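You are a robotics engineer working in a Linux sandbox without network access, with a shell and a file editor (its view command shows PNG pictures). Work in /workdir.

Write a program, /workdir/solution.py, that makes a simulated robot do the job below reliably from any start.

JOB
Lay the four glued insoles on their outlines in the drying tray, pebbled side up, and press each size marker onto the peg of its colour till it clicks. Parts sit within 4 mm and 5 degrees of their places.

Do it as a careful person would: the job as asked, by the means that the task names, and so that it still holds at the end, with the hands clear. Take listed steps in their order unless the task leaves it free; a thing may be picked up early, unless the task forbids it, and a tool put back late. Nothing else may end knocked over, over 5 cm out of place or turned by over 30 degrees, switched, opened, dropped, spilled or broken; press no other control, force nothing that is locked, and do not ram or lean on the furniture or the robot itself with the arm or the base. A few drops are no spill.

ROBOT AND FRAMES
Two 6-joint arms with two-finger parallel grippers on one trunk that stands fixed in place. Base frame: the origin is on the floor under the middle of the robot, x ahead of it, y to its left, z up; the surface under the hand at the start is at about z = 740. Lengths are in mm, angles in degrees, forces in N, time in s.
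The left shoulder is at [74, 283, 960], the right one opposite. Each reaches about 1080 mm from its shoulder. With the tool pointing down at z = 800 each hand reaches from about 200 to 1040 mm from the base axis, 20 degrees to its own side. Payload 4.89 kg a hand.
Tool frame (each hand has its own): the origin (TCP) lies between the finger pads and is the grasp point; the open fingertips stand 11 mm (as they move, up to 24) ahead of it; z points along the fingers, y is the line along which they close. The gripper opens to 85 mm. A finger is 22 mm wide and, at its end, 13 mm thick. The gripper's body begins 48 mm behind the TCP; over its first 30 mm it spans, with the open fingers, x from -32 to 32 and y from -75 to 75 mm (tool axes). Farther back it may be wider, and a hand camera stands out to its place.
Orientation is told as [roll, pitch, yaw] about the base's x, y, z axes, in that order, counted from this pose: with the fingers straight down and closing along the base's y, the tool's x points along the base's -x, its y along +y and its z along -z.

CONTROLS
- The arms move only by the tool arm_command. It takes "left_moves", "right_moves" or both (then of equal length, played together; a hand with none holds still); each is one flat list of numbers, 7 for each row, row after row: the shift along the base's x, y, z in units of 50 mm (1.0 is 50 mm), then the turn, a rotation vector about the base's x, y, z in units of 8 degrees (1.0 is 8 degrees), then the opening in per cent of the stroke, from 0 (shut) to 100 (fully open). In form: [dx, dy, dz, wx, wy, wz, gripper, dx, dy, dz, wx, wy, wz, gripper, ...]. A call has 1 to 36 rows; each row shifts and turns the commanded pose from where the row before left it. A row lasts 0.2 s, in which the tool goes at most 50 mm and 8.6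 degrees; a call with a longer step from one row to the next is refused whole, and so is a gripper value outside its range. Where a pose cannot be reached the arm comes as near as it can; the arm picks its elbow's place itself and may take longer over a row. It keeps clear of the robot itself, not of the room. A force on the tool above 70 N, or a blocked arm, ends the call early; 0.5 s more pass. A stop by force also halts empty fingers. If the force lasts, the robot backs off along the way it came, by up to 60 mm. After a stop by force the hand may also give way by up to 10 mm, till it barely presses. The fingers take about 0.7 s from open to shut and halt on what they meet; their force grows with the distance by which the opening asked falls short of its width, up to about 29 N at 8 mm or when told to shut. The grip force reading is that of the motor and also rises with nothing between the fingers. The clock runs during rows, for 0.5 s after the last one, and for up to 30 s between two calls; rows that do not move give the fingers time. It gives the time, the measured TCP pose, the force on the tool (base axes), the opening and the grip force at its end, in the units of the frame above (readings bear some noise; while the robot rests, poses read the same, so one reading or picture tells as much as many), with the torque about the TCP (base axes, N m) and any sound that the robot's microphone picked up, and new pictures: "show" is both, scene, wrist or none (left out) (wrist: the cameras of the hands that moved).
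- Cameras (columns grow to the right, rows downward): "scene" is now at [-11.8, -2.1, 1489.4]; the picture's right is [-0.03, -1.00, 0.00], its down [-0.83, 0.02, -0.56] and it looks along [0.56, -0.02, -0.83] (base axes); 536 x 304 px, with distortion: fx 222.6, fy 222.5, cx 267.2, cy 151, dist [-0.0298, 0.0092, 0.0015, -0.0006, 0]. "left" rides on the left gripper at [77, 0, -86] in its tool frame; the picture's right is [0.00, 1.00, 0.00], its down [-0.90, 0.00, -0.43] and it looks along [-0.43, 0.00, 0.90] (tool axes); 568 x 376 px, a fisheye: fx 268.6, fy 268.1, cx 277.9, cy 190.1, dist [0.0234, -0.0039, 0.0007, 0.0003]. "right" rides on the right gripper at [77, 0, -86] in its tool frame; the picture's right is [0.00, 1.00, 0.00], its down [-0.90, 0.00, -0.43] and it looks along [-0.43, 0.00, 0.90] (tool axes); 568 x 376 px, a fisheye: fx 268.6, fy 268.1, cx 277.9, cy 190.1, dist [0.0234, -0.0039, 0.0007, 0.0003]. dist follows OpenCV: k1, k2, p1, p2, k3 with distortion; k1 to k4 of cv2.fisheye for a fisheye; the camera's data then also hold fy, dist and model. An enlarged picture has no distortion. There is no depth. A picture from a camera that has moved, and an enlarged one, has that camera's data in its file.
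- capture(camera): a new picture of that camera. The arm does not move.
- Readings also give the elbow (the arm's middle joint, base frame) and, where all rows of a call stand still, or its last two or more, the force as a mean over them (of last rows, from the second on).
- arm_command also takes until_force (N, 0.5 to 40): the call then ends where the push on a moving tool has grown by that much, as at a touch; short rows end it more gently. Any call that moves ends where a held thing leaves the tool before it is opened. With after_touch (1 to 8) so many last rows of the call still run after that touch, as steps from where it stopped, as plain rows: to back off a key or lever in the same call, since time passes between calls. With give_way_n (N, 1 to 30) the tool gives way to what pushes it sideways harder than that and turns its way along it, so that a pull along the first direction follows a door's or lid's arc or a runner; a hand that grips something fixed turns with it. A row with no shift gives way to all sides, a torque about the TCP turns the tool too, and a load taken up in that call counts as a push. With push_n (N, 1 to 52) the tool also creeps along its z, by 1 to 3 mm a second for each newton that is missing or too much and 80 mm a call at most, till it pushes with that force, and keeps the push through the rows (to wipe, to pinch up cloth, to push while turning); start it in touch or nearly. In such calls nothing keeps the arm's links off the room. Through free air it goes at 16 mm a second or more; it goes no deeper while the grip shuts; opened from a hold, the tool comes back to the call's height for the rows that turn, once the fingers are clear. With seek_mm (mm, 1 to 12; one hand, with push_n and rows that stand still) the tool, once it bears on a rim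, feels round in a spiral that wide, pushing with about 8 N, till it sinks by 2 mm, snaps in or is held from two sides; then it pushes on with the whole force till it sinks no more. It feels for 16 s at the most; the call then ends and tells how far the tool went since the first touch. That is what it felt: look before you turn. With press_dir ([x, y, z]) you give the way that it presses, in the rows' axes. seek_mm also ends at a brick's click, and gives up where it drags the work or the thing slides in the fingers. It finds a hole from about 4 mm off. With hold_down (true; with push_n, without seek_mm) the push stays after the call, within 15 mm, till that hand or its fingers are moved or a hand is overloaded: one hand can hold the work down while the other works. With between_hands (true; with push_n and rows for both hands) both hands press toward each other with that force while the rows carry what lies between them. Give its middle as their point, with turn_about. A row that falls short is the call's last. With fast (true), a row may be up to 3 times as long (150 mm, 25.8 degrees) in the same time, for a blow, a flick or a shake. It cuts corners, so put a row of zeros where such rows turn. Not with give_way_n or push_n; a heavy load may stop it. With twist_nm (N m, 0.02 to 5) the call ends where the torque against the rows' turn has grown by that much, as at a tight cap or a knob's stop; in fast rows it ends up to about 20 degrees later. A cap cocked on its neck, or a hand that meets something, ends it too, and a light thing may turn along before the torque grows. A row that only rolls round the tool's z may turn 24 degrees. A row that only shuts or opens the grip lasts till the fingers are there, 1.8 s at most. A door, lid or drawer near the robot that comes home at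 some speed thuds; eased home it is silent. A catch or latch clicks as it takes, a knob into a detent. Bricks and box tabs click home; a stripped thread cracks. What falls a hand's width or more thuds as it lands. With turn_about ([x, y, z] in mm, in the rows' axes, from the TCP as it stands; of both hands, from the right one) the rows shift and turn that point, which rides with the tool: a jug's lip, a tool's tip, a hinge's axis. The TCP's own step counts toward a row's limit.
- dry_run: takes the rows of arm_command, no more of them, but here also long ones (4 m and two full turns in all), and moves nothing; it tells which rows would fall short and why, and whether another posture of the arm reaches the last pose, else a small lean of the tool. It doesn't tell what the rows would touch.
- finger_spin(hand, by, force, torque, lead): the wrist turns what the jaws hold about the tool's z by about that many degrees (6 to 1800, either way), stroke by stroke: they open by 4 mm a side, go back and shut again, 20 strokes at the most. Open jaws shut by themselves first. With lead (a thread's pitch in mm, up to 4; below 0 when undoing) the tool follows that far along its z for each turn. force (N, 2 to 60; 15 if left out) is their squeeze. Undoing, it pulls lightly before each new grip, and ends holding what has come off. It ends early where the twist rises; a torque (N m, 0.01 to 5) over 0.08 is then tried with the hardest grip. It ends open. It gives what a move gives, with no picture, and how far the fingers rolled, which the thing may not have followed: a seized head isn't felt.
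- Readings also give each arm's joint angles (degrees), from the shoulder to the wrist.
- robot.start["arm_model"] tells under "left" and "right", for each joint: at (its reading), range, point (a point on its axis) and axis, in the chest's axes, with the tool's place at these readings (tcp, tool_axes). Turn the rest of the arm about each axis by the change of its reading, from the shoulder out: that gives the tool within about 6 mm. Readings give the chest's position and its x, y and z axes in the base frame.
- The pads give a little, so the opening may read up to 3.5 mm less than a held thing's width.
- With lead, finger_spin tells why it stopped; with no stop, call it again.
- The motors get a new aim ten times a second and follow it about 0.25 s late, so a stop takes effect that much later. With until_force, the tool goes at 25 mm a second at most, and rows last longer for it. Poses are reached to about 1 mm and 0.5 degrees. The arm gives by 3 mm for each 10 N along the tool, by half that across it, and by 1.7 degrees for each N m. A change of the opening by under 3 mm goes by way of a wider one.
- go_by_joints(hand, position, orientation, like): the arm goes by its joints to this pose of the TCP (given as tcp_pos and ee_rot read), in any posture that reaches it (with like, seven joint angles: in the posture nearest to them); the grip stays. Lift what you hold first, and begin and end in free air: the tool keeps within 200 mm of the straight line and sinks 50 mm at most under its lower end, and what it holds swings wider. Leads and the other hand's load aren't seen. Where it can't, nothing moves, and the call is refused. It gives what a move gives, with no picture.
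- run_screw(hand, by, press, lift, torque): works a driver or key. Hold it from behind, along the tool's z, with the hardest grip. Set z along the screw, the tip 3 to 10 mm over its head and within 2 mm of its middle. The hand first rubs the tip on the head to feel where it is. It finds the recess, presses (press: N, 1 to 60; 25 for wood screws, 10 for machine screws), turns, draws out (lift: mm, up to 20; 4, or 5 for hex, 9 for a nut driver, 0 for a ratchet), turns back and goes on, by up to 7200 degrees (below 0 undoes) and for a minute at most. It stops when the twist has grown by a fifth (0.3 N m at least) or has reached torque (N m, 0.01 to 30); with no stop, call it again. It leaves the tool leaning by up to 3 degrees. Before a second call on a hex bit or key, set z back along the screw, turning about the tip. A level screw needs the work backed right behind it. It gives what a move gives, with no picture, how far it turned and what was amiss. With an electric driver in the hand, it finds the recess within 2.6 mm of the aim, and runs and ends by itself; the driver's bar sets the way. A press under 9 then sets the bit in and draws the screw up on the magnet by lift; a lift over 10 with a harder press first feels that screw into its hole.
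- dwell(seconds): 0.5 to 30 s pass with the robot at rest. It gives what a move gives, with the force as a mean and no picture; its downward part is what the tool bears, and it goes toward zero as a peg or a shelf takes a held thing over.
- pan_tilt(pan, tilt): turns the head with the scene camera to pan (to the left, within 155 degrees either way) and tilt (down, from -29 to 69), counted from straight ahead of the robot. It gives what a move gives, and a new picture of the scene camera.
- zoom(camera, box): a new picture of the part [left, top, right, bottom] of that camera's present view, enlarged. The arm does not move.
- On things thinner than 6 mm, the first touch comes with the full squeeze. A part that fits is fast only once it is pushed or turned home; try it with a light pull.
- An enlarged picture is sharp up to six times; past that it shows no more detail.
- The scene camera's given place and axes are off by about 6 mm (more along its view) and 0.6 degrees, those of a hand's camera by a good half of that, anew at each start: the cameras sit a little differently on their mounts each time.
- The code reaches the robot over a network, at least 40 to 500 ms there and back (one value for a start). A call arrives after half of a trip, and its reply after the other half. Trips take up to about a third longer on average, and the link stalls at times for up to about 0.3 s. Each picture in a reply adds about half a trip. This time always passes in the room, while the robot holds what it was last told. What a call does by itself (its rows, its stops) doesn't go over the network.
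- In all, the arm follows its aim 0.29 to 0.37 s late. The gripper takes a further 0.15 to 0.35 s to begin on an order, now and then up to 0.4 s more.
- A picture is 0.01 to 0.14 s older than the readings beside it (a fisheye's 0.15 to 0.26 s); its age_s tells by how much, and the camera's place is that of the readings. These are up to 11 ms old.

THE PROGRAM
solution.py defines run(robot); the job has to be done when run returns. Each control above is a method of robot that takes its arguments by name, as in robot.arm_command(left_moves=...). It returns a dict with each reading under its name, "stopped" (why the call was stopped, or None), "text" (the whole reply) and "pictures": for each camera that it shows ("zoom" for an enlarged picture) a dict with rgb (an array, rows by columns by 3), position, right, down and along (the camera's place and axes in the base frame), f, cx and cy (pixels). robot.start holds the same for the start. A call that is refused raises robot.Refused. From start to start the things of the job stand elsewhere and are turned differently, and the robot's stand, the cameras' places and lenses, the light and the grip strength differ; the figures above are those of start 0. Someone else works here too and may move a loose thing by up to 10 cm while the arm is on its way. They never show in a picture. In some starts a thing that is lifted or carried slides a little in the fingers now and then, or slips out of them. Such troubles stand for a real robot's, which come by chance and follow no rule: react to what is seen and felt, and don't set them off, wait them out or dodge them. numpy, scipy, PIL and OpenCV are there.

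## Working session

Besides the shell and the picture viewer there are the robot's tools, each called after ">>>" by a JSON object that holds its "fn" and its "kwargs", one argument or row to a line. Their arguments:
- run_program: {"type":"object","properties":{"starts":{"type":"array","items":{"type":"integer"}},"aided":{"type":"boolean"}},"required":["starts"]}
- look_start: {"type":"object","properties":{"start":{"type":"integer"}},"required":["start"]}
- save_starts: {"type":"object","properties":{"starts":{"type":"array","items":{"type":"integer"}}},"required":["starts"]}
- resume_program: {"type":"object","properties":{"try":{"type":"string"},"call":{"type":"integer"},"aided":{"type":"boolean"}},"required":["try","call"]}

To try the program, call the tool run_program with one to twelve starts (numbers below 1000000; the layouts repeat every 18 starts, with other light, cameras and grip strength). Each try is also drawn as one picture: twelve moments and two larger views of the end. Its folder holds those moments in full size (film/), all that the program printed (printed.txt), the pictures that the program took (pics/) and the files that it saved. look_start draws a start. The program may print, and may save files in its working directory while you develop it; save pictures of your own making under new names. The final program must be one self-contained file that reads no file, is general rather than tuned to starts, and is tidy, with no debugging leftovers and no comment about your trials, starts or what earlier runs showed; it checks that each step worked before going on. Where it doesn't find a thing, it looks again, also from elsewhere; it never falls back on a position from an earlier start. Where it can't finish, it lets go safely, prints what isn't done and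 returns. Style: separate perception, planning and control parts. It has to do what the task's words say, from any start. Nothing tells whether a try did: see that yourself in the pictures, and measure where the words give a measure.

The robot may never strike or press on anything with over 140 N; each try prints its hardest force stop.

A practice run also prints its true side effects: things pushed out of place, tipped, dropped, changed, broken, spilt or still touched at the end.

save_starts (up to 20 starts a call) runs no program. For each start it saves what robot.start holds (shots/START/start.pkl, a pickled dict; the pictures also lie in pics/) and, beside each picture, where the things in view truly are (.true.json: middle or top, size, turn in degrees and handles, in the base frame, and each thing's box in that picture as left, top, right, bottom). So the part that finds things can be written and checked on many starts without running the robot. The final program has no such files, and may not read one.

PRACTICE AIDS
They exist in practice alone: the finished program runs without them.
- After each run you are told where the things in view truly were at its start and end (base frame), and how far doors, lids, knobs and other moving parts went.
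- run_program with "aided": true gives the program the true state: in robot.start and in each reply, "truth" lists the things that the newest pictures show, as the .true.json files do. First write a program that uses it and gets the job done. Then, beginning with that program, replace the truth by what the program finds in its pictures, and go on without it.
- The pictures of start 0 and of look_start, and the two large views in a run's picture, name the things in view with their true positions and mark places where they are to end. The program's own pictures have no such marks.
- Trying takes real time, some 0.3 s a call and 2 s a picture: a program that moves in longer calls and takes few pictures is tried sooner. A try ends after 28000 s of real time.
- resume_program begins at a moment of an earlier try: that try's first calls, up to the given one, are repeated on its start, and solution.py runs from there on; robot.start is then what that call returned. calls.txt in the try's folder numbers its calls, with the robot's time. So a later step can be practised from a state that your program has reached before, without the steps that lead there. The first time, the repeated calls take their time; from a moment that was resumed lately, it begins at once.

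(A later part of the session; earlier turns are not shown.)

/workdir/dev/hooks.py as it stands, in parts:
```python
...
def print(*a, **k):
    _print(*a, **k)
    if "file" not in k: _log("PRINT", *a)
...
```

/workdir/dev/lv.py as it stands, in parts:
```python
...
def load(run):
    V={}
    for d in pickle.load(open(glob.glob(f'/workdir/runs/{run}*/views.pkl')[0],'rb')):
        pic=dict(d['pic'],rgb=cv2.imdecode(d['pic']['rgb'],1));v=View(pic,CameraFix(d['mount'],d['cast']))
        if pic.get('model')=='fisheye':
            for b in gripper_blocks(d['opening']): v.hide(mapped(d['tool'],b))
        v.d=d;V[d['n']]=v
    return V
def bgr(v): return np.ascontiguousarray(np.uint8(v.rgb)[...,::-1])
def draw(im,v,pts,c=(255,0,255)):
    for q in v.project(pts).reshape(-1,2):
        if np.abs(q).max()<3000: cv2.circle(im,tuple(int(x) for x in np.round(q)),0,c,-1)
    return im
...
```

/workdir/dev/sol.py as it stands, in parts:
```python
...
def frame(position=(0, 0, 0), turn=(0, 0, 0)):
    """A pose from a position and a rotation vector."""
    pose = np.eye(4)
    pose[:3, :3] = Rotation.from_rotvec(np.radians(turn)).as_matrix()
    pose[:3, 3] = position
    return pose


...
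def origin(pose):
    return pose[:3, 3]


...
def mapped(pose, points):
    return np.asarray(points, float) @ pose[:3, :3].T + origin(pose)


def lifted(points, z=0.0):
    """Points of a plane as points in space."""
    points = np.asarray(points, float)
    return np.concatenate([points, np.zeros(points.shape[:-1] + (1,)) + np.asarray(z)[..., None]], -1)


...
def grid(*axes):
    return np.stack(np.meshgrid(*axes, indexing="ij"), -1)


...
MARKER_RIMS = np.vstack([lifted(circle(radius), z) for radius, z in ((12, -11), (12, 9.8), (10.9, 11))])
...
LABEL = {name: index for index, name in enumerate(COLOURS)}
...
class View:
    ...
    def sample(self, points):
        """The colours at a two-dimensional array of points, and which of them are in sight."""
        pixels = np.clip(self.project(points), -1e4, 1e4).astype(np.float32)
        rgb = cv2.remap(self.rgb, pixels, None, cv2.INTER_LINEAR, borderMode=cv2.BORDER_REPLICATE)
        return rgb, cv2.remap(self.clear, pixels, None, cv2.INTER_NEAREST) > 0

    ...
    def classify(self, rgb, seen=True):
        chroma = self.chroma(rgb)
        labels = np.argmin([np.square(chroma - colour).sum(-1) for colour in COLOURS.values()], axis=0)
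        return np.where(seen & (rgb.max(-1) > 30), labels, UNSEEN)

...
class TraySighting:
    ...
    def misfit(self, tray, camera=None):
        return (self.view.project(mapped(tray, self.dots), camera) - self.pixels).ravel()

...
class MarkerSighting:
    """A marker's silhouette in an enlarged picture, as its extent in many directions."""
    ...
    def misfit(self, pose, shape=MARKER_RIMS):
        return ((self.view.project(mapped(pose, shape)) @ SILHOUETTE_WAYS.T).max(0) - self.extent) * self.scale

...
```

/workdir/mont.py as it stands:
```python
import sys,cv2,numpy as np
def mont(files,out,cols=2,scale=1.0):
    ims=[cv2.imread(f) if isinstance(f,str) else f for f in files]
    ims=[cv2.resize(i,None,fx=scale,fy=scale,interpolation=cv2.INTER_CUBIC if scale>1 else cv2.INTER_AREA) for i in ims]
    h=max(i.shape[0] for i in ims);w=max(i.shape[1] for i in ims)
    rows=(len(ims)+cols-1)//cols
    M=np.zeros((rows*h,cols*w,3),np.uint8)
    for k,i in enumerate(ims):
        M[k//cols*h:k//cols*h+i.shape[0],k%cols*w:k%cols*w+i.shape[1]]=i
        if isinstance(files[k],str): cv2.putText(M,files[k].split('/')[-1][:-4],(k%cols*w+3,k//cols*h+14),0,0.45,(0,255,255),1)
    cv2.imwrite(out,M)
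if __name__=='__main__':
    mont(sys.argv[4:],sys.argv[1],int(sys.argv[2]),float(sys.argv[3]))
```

```bash
cd /workdir; for s in 2 5; do echo == $s; grep "EXP\|HEARD\|in fingers\|PRINT\|STOP\|mounted" runs/011_start$s/log.txt | cut -c1-260 | head -60; done
```

```text
== 2
[44|111]  in fingers (461.8 -334.5 794.0 | 0.0 t0.0) expected (461.8 -334.5 794.0 | 0.0 t0.0) true[461.0, -334.0, 793.0] y96.0 t1 z[782.0, 804.0]
[49|120] EXP partial [0.1 0.1 3. ] [-0.   0.   0.1] F [-0.5 -0.3  0. ] heard None | 
[50|120] EXP [([462.0, -240.0, 765.0], 1, [754.0, 776.0])]
[52|122] EXP pull 1 [0.  0.2 3.9] [-0.   0.   0.1] F [ 0.1 -0.5  0.3] heard None | 
[54|125] EXP pull 2 [0.  0.1 5. ] [-0.   0.   0.1] F [ 0.2  0.3 -0.2] heard None | 
[56|127] EXP pull 3 [ 0.2 -0.6  5.7] [-0.   0.   0.1] F [0.7 0.2 0.4] heard None | 
[58|129] EXP pull 4 [ 0.2 -0.5  6.9] [-0.   0.   0.1] F [-0.6  0.2 -0.1] heard None | 
[62|136] EXP first [ 0.1  0.5 10.4] [-0.3  0.1 -0.4] F [-0.6 -2.9 -1.6] heard None | stopped in row 5 (right hand): the force on the tool changed by as much as was asked; the commanded 
[63|140] HEARD snap
[63|140] EXP give [-0.3 -0.2  1.1] [-0.3 -0.2 -0.4] F [ 1.  -1.   8.2] heard snap | 
[64|140] EXP ['chest position: [-0.2, 0.1, 959.9]', 'chest axes: [[1.0, 0.0, 0.0001], [0.0, 1.0, -0.0001], [-0.0001, 0.0001, 1.0]]', 'head pan, tilt: [-12.3, 52.0]', 'heard: snap'] [([461.0, -240.0, 763.0], 0, [752.0, 774.0])]
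[65|141] EXP again [-0.3 -0.2  1. ] [-0.2 -0.1 -0.4] F [-0.6  0.3  1.1] heard None | stopped in row 3 (right hand): the force on the tool changed by as much as was asked; the commanded 
[66|141] EXP [([461.0, -240.0, 763.0], 0, [752.0, 774.0])]
[68|144] EXP pull 1 [-0.3 -0.1  1. ] [-0.3  0.  -0.4] F [ 0.3  0.9 -3.8] heard None | 
[69|145] HEARD pop
[70|146] EXP pull 2 [ 0.  -0.1  2.7] [-0.   0.  -0.4] F [-0.4  0.1 -0.3] heard None | 
[72|149] EXP pull 3 [-0.2  0.   3.8] [-0.1  0.  -0.4] F [-0.8 -0.1 -0.6] heard None | 
[74|151] EXP pull 4 [-0.6 -0.1  4.7] [-0.1 -0.1 -0.4] F [ 2.2 -1.9  0. ] heard None | 
[76|152] EXP [([461.0, -240.0, 764.0], 0, [753.0, 775.0])]
[77|154] HEARD snap
[82|159]  mounted 82 True [0.4 0.5 0.6] (462.1 -240.3 763.0 | -90.1 t0.0) true[461.0, -240.0, 763.0] y95.0 t0 z[752.0, 774.0]
[107|218]  in fingers (461.5 -336.6 793.0 | 0.0 t0.0) expected (461.5 -336.6 793.0 | 0.0 t0.0) true[461.0, -337.0, 793.0] y107.0 t0 z[782.0, 804.0]
[113|228] HEARD snap
[113|228] EXP first [-0.9  0.4  0.4] [-0.1  0.   0.1] F [ 0.4 -0.9 -0.9] heard snap | stopped in row 7 (right hand): the force on the tool changed by as much as was asked; the commanded 
[114|234] STOP stopped in row 3 (right hand): it sank and bears again, or is held from two sides; the commanded pose is now the measured one
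[114|234] EXP seek [-0.2  0.2 -0. ] [-0.3  0.2 -0. ] F [ 1.   0.2 -0.3] heard None | stopped in row 3 (right hand): it sank and bears again, or is held from two sides; the commanded pos
[115|234] EXP ['chest position: [-0.1, 0.1, 959.9]', 'chest axes: [[1.0, 0.0001, 0.0], [-0.0001, 1.0, 0.0], [0.0, 0.0, 1.0]]', 'head pan, tilt: [-12.3, 52.0]', 'stopped in row 3 (right hand): it sank and bears again, or is held from two sides; the commanded po
[116|236] EXP again [-0.2  0.2 -0. ] [-0.3  0.2 -0. ] F [-0.2  0.2  0.6] heard None | stopped in row 3 (right hand): the force on the tool changed by as much as was asked; the commanded 
[117|236] EXP [([462.0, -439.0, 763.0], 0, [752.0, 774.0])]
[119|238] EXP pull 1 [-0.3  0.2 -0. ] [-0.3  0.1 -0. ] F [ 3.4 -0.7 -3.6] heard None | 
[120|239] HEARD pop
[121|241] EXP pull 2 [-0.1  0.4  1.9] [-0.3  0.2 -0. ] F [-0.5 -0.2 -1.2] heard None | 
[123|243] EXP pull 3 [-0.2  0.4  2.9] [-0.3  0.2 -0. ] F [ 1.  -0.8 -0.2] heard None | 
[125|245] EXP pull 4 [-0.2  0.4  2.9] [-0.4  0.2 -0. ] F [0.2 0.5 0. ] heard None | 
[127|246] EXP [([461.0, -439.0, 764.0], 0, [753.0, 775.0])]
[133|254]  mounted 133 True [0.4 0.7 0.8] (462.2 -439.1 763.0 | -90.2 t0.0) true[462.0, -439.0, 764.0] y107.0 t0 z[753.0, 775.0]
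[134|260] PRINT Not done: small right insole, small left insole, large left insole, large right insole
[134|260] PRINT calls 134 real 382 sim 259.6 {'arm_command': [71, 242.4], 'pan_tilt': [1, 2.7], 'zoom': [13, 28.9], 'dry_run': [17, 17.4], 'capture': [20, 46.7], 'dwell': [12, 23.6]} cpu 20
== 5
[45|119]  in fingers (418.2 -245.6 792.9 | 1.5 t1.4) expected (417.4 -246.4 794.5 | 1.5 t0.1) true[417.0, -246.0, 794.0] y25.0 t0 z[783.0, 805.0]
[51|130] EXP first [ 1.4 -0.7 10.7] [ 0.1  0.1 -0. ] F [-1.2  1.1  0.3] heard None | stopped in row 5 (right hand): the force on the tool changed by as much as was asked; the commanded 
[52|134] HEARD snap
[52|134] STOP stopped in row 3 (right hand): it sank and bears again, or is held from two sides; the commanded pose is now the measured one
[52|134] EXP seek [-0.1  0.1 -1.2] [ 0.1 -0.3 -0. ] F [1.  1.1 0.9] heard snap | stopped in row 3 (right hand): it sank and bears again, or is held from two sides; the commanded pos
[53|134] EXP ['chest axes: [[1.0, 0.0, 0.0], [0.0, 1.0, 0.0], [0.0, 0.0, 1.0]]', 'head pan, tilt: [-2.9, 54.9]', 'heard: snap', 'stopped in row 3 (right hand): it sank and bears again, or is held from two sides; the commanded pose is now the measured one'] [([
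[54|136] EXP again [-0.1  0.1 -1.2] [ 0.2 -0.3 -0. ] F [-0.6  3.9  0.9] heard None | stopped in row 3 (right hand): the force on the tool changed by as much as was asked; the commanded 
[55|136] EXP [([413.0, -151.0, 763.0], 0, [752.0, 774.0])]
[57|139] EXP pull 1 [ 0.   0.1 -1.2] [ 0.1 -0.2 -0. ] F [-2.   4.  -4.1] heard None | 
[59|142] EXP pull 2 [ 0.   0.1 -1.2] [ 0.  -0.1 -0.1] F [-2.8  1.4 -5.9] heard None | 
[60|143] HEARD pop
[61|144] EXP pull 3 [ 0.6 -0.   1.3] [ 0.2 -0.1 -0. ] F [-4.2  0.5 -0.4] heard None | 
[63|147] EXP pull 4 [0.6 0.1 2. ] [ 0.2 -0.  -0. ] F [-3.8  0.7 -0.3] heard None | 
[65|148] EXP [([414.0, -151.0, 764.0], 0, [753.0, 775.0])]
[71|156]  mounted 71 True [0.5 1.  1.1] (413.7 -150.4 763.0 | -88.4 t0.0) true[414.0, -151.0, 764.0] y27.0 t0 z[753.0, 775.0]
[96|218]  in fingers (418.2 -245.4 791.8 | 1.6 t1.1) expected (416.6 -246.4 794.0 | 1.6 t0.4) true[416.0, -246.0, 794.0] y-138.0 t0 z[783.0, 805.0]
[101|228] EXP partial [0.8 0.2 4. ] [ 0.  -0.3 -0. ] F [ 2.5 -0.3  0.7] heard None | 
[102|228] EXP [([419.0, -351.0, 769.0], 1, [757.0, 780.0])]
[104|231] EXP pull 1 [0.8 0.3 3.8] [ 0.  -0.2 -0. ] F [ 2.5  0.1 -0.1] heard None | 
[106|234] EXP pull 2 [0.8 0.3 5. ] [ 0.  -0.3 -0. ] F [ 3.5 -0.4 -0.6] heard None | 
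[108|236] EXP pull 3 [0.8 0.  5.6] [ 0.  -0.3 -0. ] F [ 3.4 -0.5  0.5] heard None | 
[110|239] EXP pull 4 [ 0.8 -0.2  6.7] [ 0.2 -0.2  0. ] F [ 3.5  2.8 -0.4] heard None | 
[114|246] EXP first [-3.2 -2.3 11.9] [ 0.  -0.1 -0. ] F [0.9 0.6 1.4] heard None | stopped in row 4 (right hand): the force on the tool changed by as much as was asked; the commanded 
[115|250] EXP give [-2.7 -2.3 11.7] [ 0.  -0.2 -0. ] F [ 0.1 -0.4  8.1] heard None | 
[116|250] EXP ["right joints allow a turn about the tool's z of: [180.0, -160.0]", 'chest position: [-0.0, 0.2, 960.0]', 'chest axes: [[1.0, 0.0, 0.0001], [0.0, 1.0, -0.0001], [-0.0001, 0.0001, 1.0]]', 'head pan, tilt: [-2.9, 54.9]'] [([415.0, -353.0, 777.0], 
[117|253] EXP again [-2.9 -1.8 11.1] [ 0.  -0.1 -0. ] F [0.7 0.5 1.7] heard None | stopped in row 3 (right hand): the force on the tool changed by as much as was asked; the commanded 
[118|253] EXP [([415.0, -352.0, 776.0], 5, [764.0, 789.0])]
[120|256] EXP pull 1 [-3.8 -2.4 11.7] [-0.  0. -0.] F [-0.1  0.8  0.4] heard None | 
[122|258] EXP pull 2 [-3.8 -2.4 11.7] [ 0.  -0.1 -0. ] F [ 0.1 -0.6 -1.4] heard None | 
[124|261] EXP pull 3 [-3.2 -3.3 13.4] [ 0.  -0.1 -0. ] F [-0.6  0.3  0.5] heard None | 
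[126|264] EXP pull 4 [-3.4 -3.2 14.6] [-0.  0. -0.] F [-0.2  1.2 -0.1] heard None | 
[128|265] EXP [([415.0, -354.0, 777.0], 5, [764.0, 789.0])]
[129|267] HEARD thud
[134|273]  mounted 134 False [0.5 8.  9.3] (419.6 -349.9 763.0 | -88.4 t0.0) true[414.0, -151.0, 764.0] y27.0 t0 z[753.0, 775.0]
[138|280]  mounted 138 False [0.7 7.9 9.3] (419.5 -349.9 763.0 | -88.4 t0.0) true[414.0, -151.0, 764.0] y27.0 t0 z[753.0, 775.0]
[143|292]  mounted 143 False [0.6 8.  9.5] (419.8 -350.2 763.0 | -88.4 t0.0) true[414.0, -151.0, 764.0] y27.0 t0 z[753.0, 775.0]
[143|292] PRINT red marker: it does not sit on its peg
[163|340] PRINT red marker: its pose is unclear
[183|387] PRINT red marker: its pose is unclear
[203|434] PRINT red marker: its pose is unclear
[223|482] PRINT red marker: its pose is unclear
[243|529] PRINT red marker: its pose is unclear
[263|575] PRINT red marker: its pose is unclear
[283|620] PRINT red marker: its pose is unclear
[283|620] PRINT Stopped: red marker did not work.
[284|626] PRINT Not done: small right insole, small left insole, large left insole, large right insole, red marker
[284|626] PRINT calls 284 real 886 sim 625.7 {'arm_command': [124, 488.7], 'pan_tilt': [8, 20.0], 'zoom': [50, 129.3], 'dry_run': [54, 56.2], 'capture': [36, 90.6], 'dwell': [12, 27.7]} cpu 73
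```

```bash
cd /workdir; grep -v "  move\|   fit" runs/011_start14/log.txt | cut -c1-230 | sed -n '/PLAN yellow/,$p' | head -60; echo; grep -v "  move\|   fit" runs/011_start8/log.txt | cut -c1-230 | sed -n '/EXP dropped/,$p' | head -24; echo;  grep -v "  move\|   fit" runs/011_start12/log.txt | cut -c1-230 | sed -n '/EXP dropped/,$p' | head -70
```

```text
[155|361] PLAN yellow marker right (418.9 -195.3 768.5 | y90.0 l0.0,-0.0) -> (660.8 -554.2 780.0 | y2.9 l0.0,-0.0) w24.0 o42.0 True
[156|365]   grip 42.0 42.5 0.0
[160|378]  marker again 160 (418.2 -195.2 751.5 | 0.0 t0.0) 0.21 true[419.0, -196.0, 751.0] y15.0 t0 z[740.0, 762.0]
[161|382]   feel (418.2 -195.2 768.5 | y90.0 l0.0,-0.0) free at [0.4 0.3 0.4] F [-0.6  0.7  0.5] T [ 2.  0. -1.]
[162|384]   grip 0 23.8 40.1
[166|397]  in fingers (657.7 -457.6 790.3 | -86.8 t2.1) expected (656.6 -458.3 793.3 | -86.8 t0.2) true[656.0, -458.0, 793.0] y-72.0 t0 z[781.0, 804.0]
[167|397]  confirm 167 ('(530.6 -456.2 746.0 | 92.9 t0.0)', 115)
[169|402]  confirm 169 ('(530.9 -456.2 746.0 | 92.9 t0.0)', 100)
[171|407]   feel (659.5 -554.5 780.4 | y2.8 l0.3,-2.1) free at [1.2 0.2 2. ] F [2.4 0.4 1.5] T [ 2. -2. -3.]
[172|409] HEARD snap
[172|409]   feel (659.7 -554.5 774.8 | y2.8 l0.3,-2.0) stopped at [1.5 0.4 6.4] F [1.  0.4 0.2] T [ 3. 10. -3.]
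[173|411]   grip 32.0 32.5 0.1
[177|417]  confirm 177 ('(530.7 -456.3 746.0 | 92.9 t0.0)', 93)
[178|417]  mounted 178 True [0.4 0.5 0.6] (660.7 -554.0 763.0 | 92.9 t0.0) true[661.0, -554.0, 763.0] y-72.0 t0 z[752.0, 774.0]
[181|427]  board 181 (514.0 37.5 748.0 | 91.5 t0.0)
[191|450]  marker [184, 187, 191] (357.5 132.3 755.4 | -178.6 t22.4) [-0.4 -0.   0.9] 0.47 [(0.95, 1), (0.7, 1), (0.91, 1)] true[358.0, 132.0, 755.0] y46.0 t23 z[738.0, 771.0]
[192|450] PLAN red marker right (352.4 132.2 775.7 | y1.4 l0.3,-12.4) -> (520.9 -112.4 779.7 | y1.5 l-0.3,10.0) w24.0 o42.0 False
[193|454]   grip 42.0 42.3 0.0
[196|460]  marker again 196 (357.4 132.8 754.9 | -178.6 t22.4) 1.84 true[358.0, 132.0, 755.0] y46.0 t23 z[738.0, 771.0]
[196|460] PRINT red marker: it has moved
[199|473] furniture ['(542.5 -456.0 746.0 | 92.5 t0.0)', '(523.0 42.0 748.0 | 89.5 t0.0)'] [ 2.4 -8.4]
[200|473] search 200 {'red marker': '(363.0 140.0 755.0 | 0.0 t0.0)'}
[203|480]  confirm 203 ('(530.5 -456.2 746.0 | 92.9 t0.0)', 169)
[203|480]  tray 203 ('(530.5 -456.2 746.0 | 92.9 t0.0)', 169)
[206|489]  board 206 (514.0 34.5 748.0 | 90.0 t0.0)
[216|512]  marker [209, 212, 216] (357.6 132.5 755.2 | -178.1 t22.6) [-0.4 -0.   0.9] 0.51 [(0.96, 1), (0.7, 1), (0.91, 1)] true[358.0, 132.0, 755.0] y46.0 t23 z[738.0, 771.0]
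[217|512] PLAN red marker right (352.3 132.3 775.5 | y1.9 l0.4,-12.6) -> (517.0 -115.5 779.7 | y-0.0 l0.0,10.0) w24.0 o42.0 False
[218|516]   grip 42.0 42.7 0.0
[221|522]  marker again 221 (357.5 132.9 754.8 | -178.1 t22.6) 1.99 true[358.0, 132.0, 755.0] y46.0 t23 z[738.0, 771.0]
[221|522] PRINT red marker: it has moved
[224|535] furniture ['(542.5 -456.0 746.0 | 92.5 t0.0)', '(523.0 42.0 748.0 | 89.5 t0.0)'] [ 2.4 -8.5]
[225|535] search 225 {'red marker': '(363.0 140.0 755.0 | 0.0 t0.0)'}
[228|542]  confirm 228 ('(530.5 -456.3 746.0 | 92.9 t0.0)', 171)
[228|542]  tray 228 ('(530.5 -456.3 746.0 | 92.9 t0.0)', 171)
[231|551]  board 231 (514.0 34.5 748.0 | 90.0 t0.0)
[241|574]  marker [234, 237, 241] (357.7 132.5 755.3 | -177.7 t22.5) [-0.4 -0.   0.9] 0.48 [(0.96, 1), (0.7, 1), (0.91, 1)] true[358.0, 132.0, 755.0] y46.0 t23 z[738.0, 771.0]
[242|574] PLAN red marker right (352.5 132.3 775.6 | y2.3 l0.5,-12.5) -> (517.0 -115.5 779.7 | y-0.0 l0.0,10.0) w24.0 o42.0 False
[243|577]   grip 42.0 42.5 0.1
[246|584]  marker again 246 (357.7 132.9 754.9 | -177.7 t22.5) 1.87 true[358.0, 132.0, 755.0] y46.0 t23 z[738.0, 771.0]
[246|584] PRINT red marker: it has moved
[249|597] furniture ['(542.5 -456.0 746.0 | 92.5 t0.0)', '(524.5 42.0 748.0 | 89.5 t0.0)'] [ 2.3 -8.7]
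[250|597] search 250 {'red marker': '(364.5 138.0 755.0 | 0.0 t0.0)'}
[253|603]  confirm 253 ('(530.5 -456.5 746.0 | 92.9 t0.0)', 171)
[253|603]  tray 253 ('(530.5 -456.5 746.0 | 92.9 t0.0)', 171)
[256|612]  board 256 (514.0 34.5 748.0 | 90.0 t0.0)
[266|634]  marker [259, 262, 266] (357.6 132.5 755.3 | -177.2 t22.9) [-0.4 -0.   0.9] 0.58 [(0.96, 1), (0.7, 1), (0.9, 1)] true[358.0, 132.0, 755.0] y46.0 t23 z[738.0, 771.0]
[267|634] PLAN red marker right (352.2 132.2 775.5 | y2.8 l0.6,-12.9) -> (517.0 -115.5 779.7 | y-0.0 l0.0,10.0) w24.0 o42.0 False
[268|637]   grip 42.0 42.3 0.2
[271|644]  marker again 271 (357.6 133.0 754.9 | -177.2 t22.9) 1.88 true[358.0, 132.0, 755.0] y46.0 t23 z[738.0, 771.0]
[271|644] PRINT red marker: it has moved
[274|656] furniture ['(542.5 -456.0 746.0 | 92.5 t0.0)', '(523.0 42.0 748.0 | 89.5 t0.0)'] [ 2.5 -8.8]
[275|656] search 275 {'red marker': '(363.0 140.0 755.0 | 0.0 t0.0)'}
[278|663]  confirm 278 ('(530.5 -456.2 746.0 | 92.9 t0.0)', 169)
[278|663]  tray 278 ('(530.5 -456.2 746.0 | 92.9 t0.0)', 169)
[281|672]  board 281 (514.0 34.5 748.0 | 90.0 t0.0)
[291|694]  marker [284, 287, 291] (357.6 132.4 755.2 | -177.8 t22.7) [-0.4 -0.   0.9] 0.53 [(0.95, 1), (0.7, 1), (0.91, 1)] true[358.0, 132.0, 755.0] y46.0 t23 z[738.0, 771.0]
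[292|694] PLAN red marker right (352.3 132.2 775.5 | y2.2 l0.5,-12.7) -> (517.0 -115.5 779.7 | y-0.0 l0.0,10.0) w24.0 o42.0 False
[293|698]   grip 42.0 42.4 0.2
[296|705]  marker again 296 (357.7 132.9 754.9 | -177.8 t22.7) 1.92 true[358.0, 132.0, 755.0] y46.0 t23 z[738.0, 771.0]
[296|705] PRINT red marker: it has moved

[152|318] EXP dropped yellow marker (399.7 -160.2 795.1 | 0.0 t40.0)
[152|318] PRINT yellow marker: dropped on purpose
[153|320]   grip 32.0 31.6 0.1
[156|331] furniture ['(536.5 -334.5 746.0 | -94.5 t0.0)', '(554.5 111.0 748.0 | 90.5 t0.0)'] [-1.5 -1.1]
[157|331] search 157 {'yellow marker': '(414.5 -201.0 755.0 | 0.0 t0.0)', 'red marker': '(388.5 237.0 755.0 | 0.0 t0.0)'}
[160|338]  confirm 160 ('(515.6 -320.0 746.0 | -94.5 t0.0)', 140)
[160|338]  tray 160 ('(515.6 -320.0 746.0 | -94.5 t0.0)', 140)
[163|344]  confirm 163 ('(515.5 -319.9 746.0 | -94.5 t0.0)', 129)
[163|344] PRINT yellow marker: it is not where it was
[165|351] furniture ['(536.5 -334.5 746.0 | -94.5 t0.0)', '(554.5 111.0 748.0 | 90.5 t0.0)'] [-1.6 -1.1]
[166|351] search 166 {'yellow marker': '(414.5 -201.0 755.0 | 0.0 t0.0)', 'red marker': '(388.5 237.0 755.0 | 0.0 t0.0)'}
[169|359]  confirm 169 ('(515.6 -320.1 746.0 | -94.5 t0.0)', 140)
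[169|359]  tray 169 ('(515.6 -320.1 746.0 | -94.5 t0.0)', 140)
[172|365]  confirm 172 ('(515.7 -319.8 746.0 | -94.5 t0.0)', 127)
[172|365] PRINT yellow marker: it is not where it was
[174|372] furniture ['(536.5 -334.5 746.0 | -94.5 t0.0)', '(554.5 111.0 748.0 | 90.5 t0.0)'] [-1.5 -1. ]
[175|372] search 175 {'yellow marker': '(414.5 -201.0 755.0 | 0.0 t0.0)', 'red marker': '(388.5 237.0 755.0 | 0.0 t0.0)'}
[178|380]  confirm 178 ('(515.3 -320.0 746.0 | -94.5 t0.0)', 143)
[178|380]  tray 178 ('(515.3 -320.0 746.0 | -94.5 t0.0)', 143)
[181|385]  confirm 181 ('(515.9 -319.9 746.0 | -94.5 t0.0)', 129)
[181|385] PRINT yellow marker: it is not where it was
[183|393] furniture ['(536.5 -334.5 746.0 | -94.0 t0.0)', '(554.5 111.0 748.0 | 90.5 t0.0)'] [-1.5 -0.8]
[184|393] search 184 {'yellow marker': '(414.5 -201.0 755.0 | 0.0 t0.0)', 'red marker': '(388.5 237.0 755.0 | 0.0 t0.0)'}
[187|400]  confirm 187 ('(515.4 -319.9 746.0 | -94.5 t0.0)', 143)

[36|81] EXP dropped small right insole (594.4 -135.9 799.3 | -90.8 t0.0)
[36|81] PRINT small right insole: dropped on purpose
[37|82]   grip 59.1 59.7 0.0
[40|91] furniture ['(583.0 -237.0 746.0 | -90.5 t0.0)', '(553.0 186.0 748.0 | 89.5 t0.0)'] [  4.  -14.1]
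[41|91]  find small right insole ('(598.4 -129.7 744.9 | -87.9 t1.2)', np.float64(0.99))
[41|91]  find small left insole ('(565.8 234.0 760.9 | -91.8 t2.0)', np.float64(1.0))
[41|91]  find large left insole ('(569.8 133.2 760.6 | -88.4 t1.4)', np.float64(1.0))
[41|91]  find large right insole ('(571.6 338.9 760.2 | -88.8 t1.6)', np.float64(0.99))
[41|91] search 41 {'small right insole': '(598.4 -129.7 744.9 | -87.9 t1.2)', 'small left insole': '(565.8 234.0 760.9 | -91.8 t2.0)', 'large left insole': '(569.8 133.2 760.6 | -88.4 t1.4)', 'large right insole': '(571.6 338.9 76
[44|100]  confirm 44 ('(594.6 -245.8 746.0 | -89.9 t0.0)', 138)
[44|100]  tray 44 ('(594.6 -245.8 746.0 | -89.9 t0.0)', 138)
[47|103]  confirm 47 ('(594.5 -245.4 746.0 | -89.9 t0.0)', 178)
[50|106]  lying small right insole (593.3 -130.9 766.8 | -87.9 t3.8) 0.99 true[594.0, -131.0, 771.0] y-88.0 t0 z[767.0, 776.0]
[50|106]  seated False (-55.7 2.0 13.8 | 2.0 t3.8)
[51|106] PLAN small right insole right (566.2 -137.0 784.0 | y-1.4 l3.8,-0.2) -> (564.3 -190.6 770.7 | y-3.4 l-0.0,-0.0) w51.1 o67.1 True
[52|108]   grip 67.1 67.3 0.1
[56|115]   feel (566.2 -136.9 784.0 | y-1.9 l3.8,-0.2) free at [ 0.4 -0.2  0.5] F [-0.1  0.3  0.2] T [-2.  2.  4.]
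[57|117]   grip 0 51.7 34.4
[60|122]  confirm 60 ('(595.1 -245.3 746.0 | -89.9 t0.0)', 135)
[60|122]  held (592.9 -186.7 800.5 | -89.3 t1.2) 1.0 expected (591.4 -186.4 799.6 | -89.9 t0.3) true[593.0, -187.0, 804.0] y-89.0 t6 z[795.0, 814.0]
[62|125]  confirm 62 ('(595.2 -245.2 746.0 | -89.9 t0.0)', 125)
[62|125]  held (592.0 -186.7 773.5 | -89.7 t0.1) 1.0 expected (591.9 -186.9 773.5 | -89.6 t0.1) true[592.0, -187.0, 778.0] y-90.0 t5 z[769.0, 786.0]
[63|128]   feel (563.7 -190.6 768.8 | y-3.6 l1.0,-0.1) stopped at [ 0.1 -0.1  4.8] F [ 1.4 -0.3 -0.3] T [-1.  2. -2.]
[64|129]   grip 59.1 58.6 0.1
[68|135]  confirm 68 ('(594.4 -245.5 746.0 | -89.9 t0.0)', 209)
[71|138]  lying small right insole (591.3 -186.7 753.0 | -90.6 t0.0) 0.98 true[592.0, -187.0, 757.0] y-91.0 t0 z[753.0, 762.0]
[71|138]  seated True (-0.1 0.1 0.0 | -0.7 t0.0)
[74|142]  board 74 (565.0 184.5 748.0 | 90.5 t0.0)
[77|145]  lying small left insole (576.4 234.4 760.0 | -91.8 t0.0) 1.0 true[577.0, 234.0, 764.0] y-92.0 t0 z[760.0, 769.0]
[77|145]  seated False (-330.8 -14.1 7.0 | -1.9 t0.0)
[78|145] PLAN small left insole right (549.3 239.3 777.7 | y1.7 l0.0,-0.0) -> (563.9 -92.5 770.7 | y3.6 l0.0,-0.0) w51.1 o67.1 True
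[79|147]   grip 67.1 66.8 0.1
[83|154]   feel (549.6 239.4 777.7 | y1.7 l0.0,-0.0) free at [-0.3  0.5  0.2] F [-0.6 -0.6 -0.5] T [ 0. -1. -3.]
[84|156]   grip 0 51.1 34.2
[87|162]   grip 59.1 59.7 0.0
[87|162] EXP dropped small left insole (582.7 157.0 799.5 | -91.8 t0.0)
[87|162] PRINT small left insole: dropped on purpose
[88|164]   grip 59.1 59.7 0.0
[92|176] furniture ['(584.5 -238.5 746.0 | -91.0 t0.0)', '(553.0 186.0 748.0 | 89.5 t0.0)'] [  4.1 -13.9]
[93|176]  find small left insole ('(574.1 155.2 763.9 | -92.5 t4.1)', np.float64(0.51))
[93|176]  find large left insole ('(561.8 132.1 772.2 | -88.4 t5.8)', np.float64(0.66))
[93|176]  find large right insole ('(570.5 338.4 761.4 | -88.7 t1.5)', np.float64(1.0))
[93|176] search 93 {'large right insole': '(570.5 338.4 761.4 | -88.7 t1.5)', 'yellow marker': '(395.0 146.0 755.0 | 0.0 t0.0)', 'red marker': '(419.0 40.0 755.0 | 0.0 t0.0)'}
[94|176]  find small left insole ('(574.6 -180.6 760.7 | 97.8 t20.6)', np.float64(0.42))
[94|176]  find large left insole ('(550.8 -181.5 762.9 | -83.3 t13.9)', np.float64(0.44))
[94|176] search 94 {'large right insole': '(570.5 338.4 761.4 | -88.7 t1.5)', 'yellow marker': '(395.0 146.0 755.0 | 0.0 t0.0)', 'red marker': '(419.0 40.0 755.0 | 0.0 t0.0)'}
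[97|187]  confirm 97 ('(594.8 -245.7 746.0 | -89.9 t0.0)', 167)
[97|187]  tray 97 ('(594.8 -245.7 746.0 | -89.9 t0.0)', 167)
[100|194]  find small left insole ('(562.7 341.4 769.2 | 97.9 t8.9)', np.float64(0.42))
[100|194]  find large left insole ('(579.9 133.5 766.5 | -89.1 t4.3)', np.float64(0.64))
[100|194] search 100 {'large right insole': '(570.5 338.4 761.4 | -88.7 t1.5)', 'yellow marker': '(395.0 146.0 755.0 | 0.0 t0.0)', 'red marker': '(419.0 40.0 755.0 | 0.0 t0.0)'}
[103|198]  find small left insole ('(558.1 350.1 751.5 | 109.9 t10.4)', np.float64(0.45))
[103|198]  find large left insole ('(579.5 131.4 762.9 | -88.3 t2.4)', np.float64(0.7))
[103|198] search 103 {'large right insole': '(570.5 338.4 761.4 | -88.7 t1.5)', 'yellow marker': '(395.0 146.0 755.0 | 0.0 t0.0)', 'red marker': '(419.0 40.0 755.0 | 0.0 t0.0)'}
[106|202]  find small left insole ('(592.4 336.5 776.5 | -84.7 t21.0)', np.float64(0.4))
[106|202]  find large left insole ('(580.7 135.5 763.0 | -87.9 t7.6)', np.float64(0.63))
[106|202] search 106 {'large right insole': '(570.5 338.4 761.4 | -88.7 t1.5)', 'yellow marker': '(395.0 146.0 755.0 | 0.0 t0.0)', 'red marker': '(419.0 40.0 755.0 | 0.0 t0.0)'}
[109|210]  find small left insole ('(591.1 -186.2 753.6 | 94.6 t3.4)', np.float64(0.37))
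[109|210]  find large left insole ('(599.5 -191.6 750.2 | -93.8 t21.8)', np.float64(0.39))
[109|210] search 109 {'large right insole': '(570.5 338.4 761.4 | -88.7 t1.5)', 'yellow marker': '(395.0 146.0 755.0 | 0.0 t0.0)', 'red marker': '(419.0 40.0 755.0 | 0.0 t0.0)'}
[112|214]  find small left insole ('(572.3 -186.4 761.5 | 106.9 t35.1)', np.float64(0.6))
[112|214]  find large left insole ('(602.5 -192.8 755.4 | -87.1 t17.5)', np.float64(0.44))
[112|214] search 112 {'large right insole': '(570.5 338.4 761.4 | -88.7 t1.5)', 'yellow marker': '(395.0 146.0 755.0 | 0.0 t0.0)', 'red marker': '(419.0 40.0 755.0 | 0.0 t0.0)'}
[115|219]  find small left insole ('(580.4 -184.2 747.9 | 82.4 t25.1)', np.float64(0.44))
[115|219]  find large left insole ('(551.5 -204.0 773.1 | 90.6 t8.2)', np.float64(0.42))
[115|219] search 115 {'large right insole': '(570.5 338.4 761.4 | -88.7 t1.5)', 'yellow marker': '(395.0 146.0 755.0 | 0.0 t0.0)', 'red marker': '(419.0 40.0 755.0 | 0.0 t0.0)'}
[115|219] PRINT small left insole: it is not in sight
[117|226] furniture ['(584.5 -238.5 746.0 | -91.0 t0.0)', '(553.0 186.0 748.0 | 89.5 t0.0)'] [  4.  -13.8]
[118|226]  find small left insole ('(574.1 155.2 763.8 | -92.5 t4.1)', np.float64(0.51))
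[118|226]  find large left insole ('(562.3 132.2 771.5 | -88.4 t5.6)', np.float64(0.67))
```

```bash
cd /workdir/dev; python3 - <<'E'
from lv import *
A=load('011_start14');B=load('011_start8');C=load('011_start12')
v=A[196];im=bgr(v);pose=frame((357.5,132.3,755.4),(0,-22.4,0));s=MarkerSighting(v,'red',origin(pose))
lab=v.classify(cv2.GaussianBlur(v.rgb,(0,0),1.2));m=np.uint8(lab==LABEL['red'])
im2=im.copy();im2[m>0]=(255,255,255)
mont([draw(im,v,mapped(pose,MARKER_RIMS)),im2,bgr(B[157]),bgr(B[163]),bgr(C[93]),bgr(C[103])],'/workdir/pics/a.png',2,1.3)
print(s.misfit(pose))
E
```

```text
[-0.34 -0.22  0.01  0.13  0.27  0.35  0.41  0.5   0.63  0.65  0.74  0.84  0.89  0.89  0.83  0.75  0.66  0.4   1.02  1.8   2.49  3.01  3.39  3.42  3.29  2.78  2.4   1.89  1.78  1.38  0.61 -0.47]
```

View /workdir/pics/a.png

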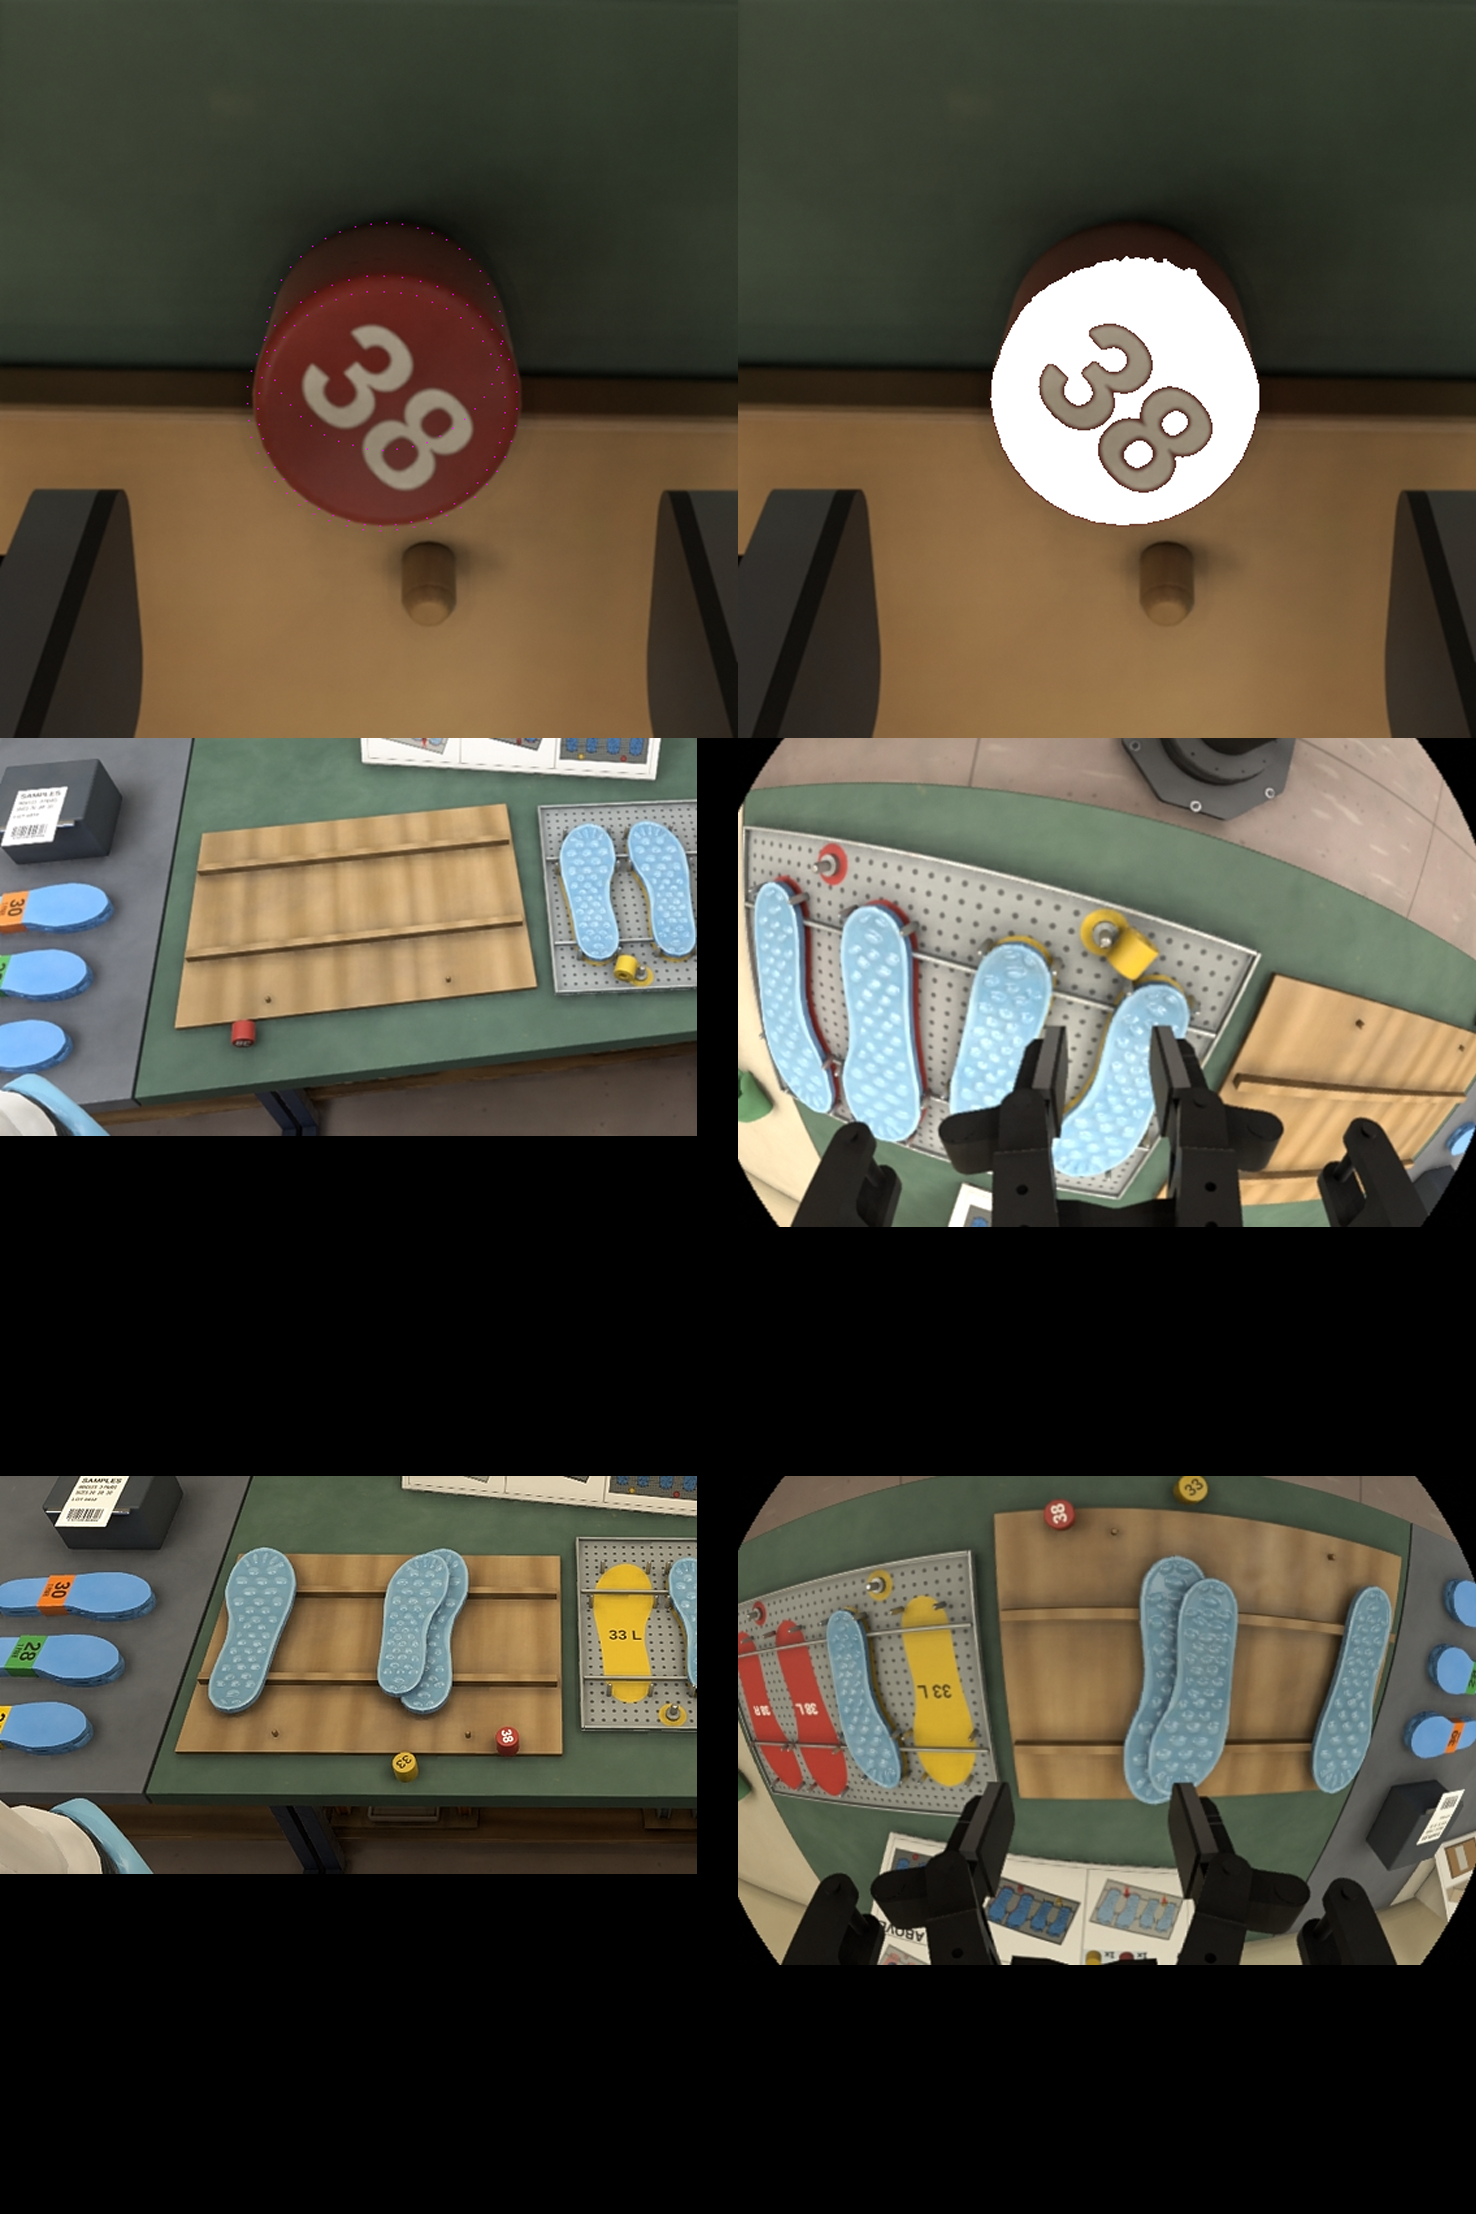

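```bash
cd /workdir/dev; python3 - <<'E'
from lv import *
C=load('011_start12')
ims=[]
for n in (93,100,103,106):
    v=C[n];P=lifted(grid(np.arange(720,440,-0.5),np.arange(230,60,-0.5)),778)
    rgb,_=v.sample(P);ims.append(np.uint8(np.clip(rgb*1.3,0,255))[...,::-1])
mont(ims,'/workdir/pics/a.png',4,1.2)
ims=[]
for run,ns in (('011_start2',(44,107)),('011_start5',(45,96)),('011_start14',(166,)),('009_start1',(247,)),('009_start0',(177,213))):
    V=load(run)
    for n in ns:
        v=V[n];im=bgr(v);lab=v.classify(cv2.GaussianBlur(v.rgb,(0,0),1.2));m=np.uint8((lab==LABEL['red'])|(lab==LABEL['yellow']))
        cs,_=cv2.findContours(m,cv2.RETR_EXTERNAL,cv2.CHAIN_APPROX_NONE);cv2.drawContours(im,cs,-1,(255,255,0),1);ims.append(im)
mont(ims,'/workdir/pics/b.png',4,0.8)
E
```

```text
(no output)
```

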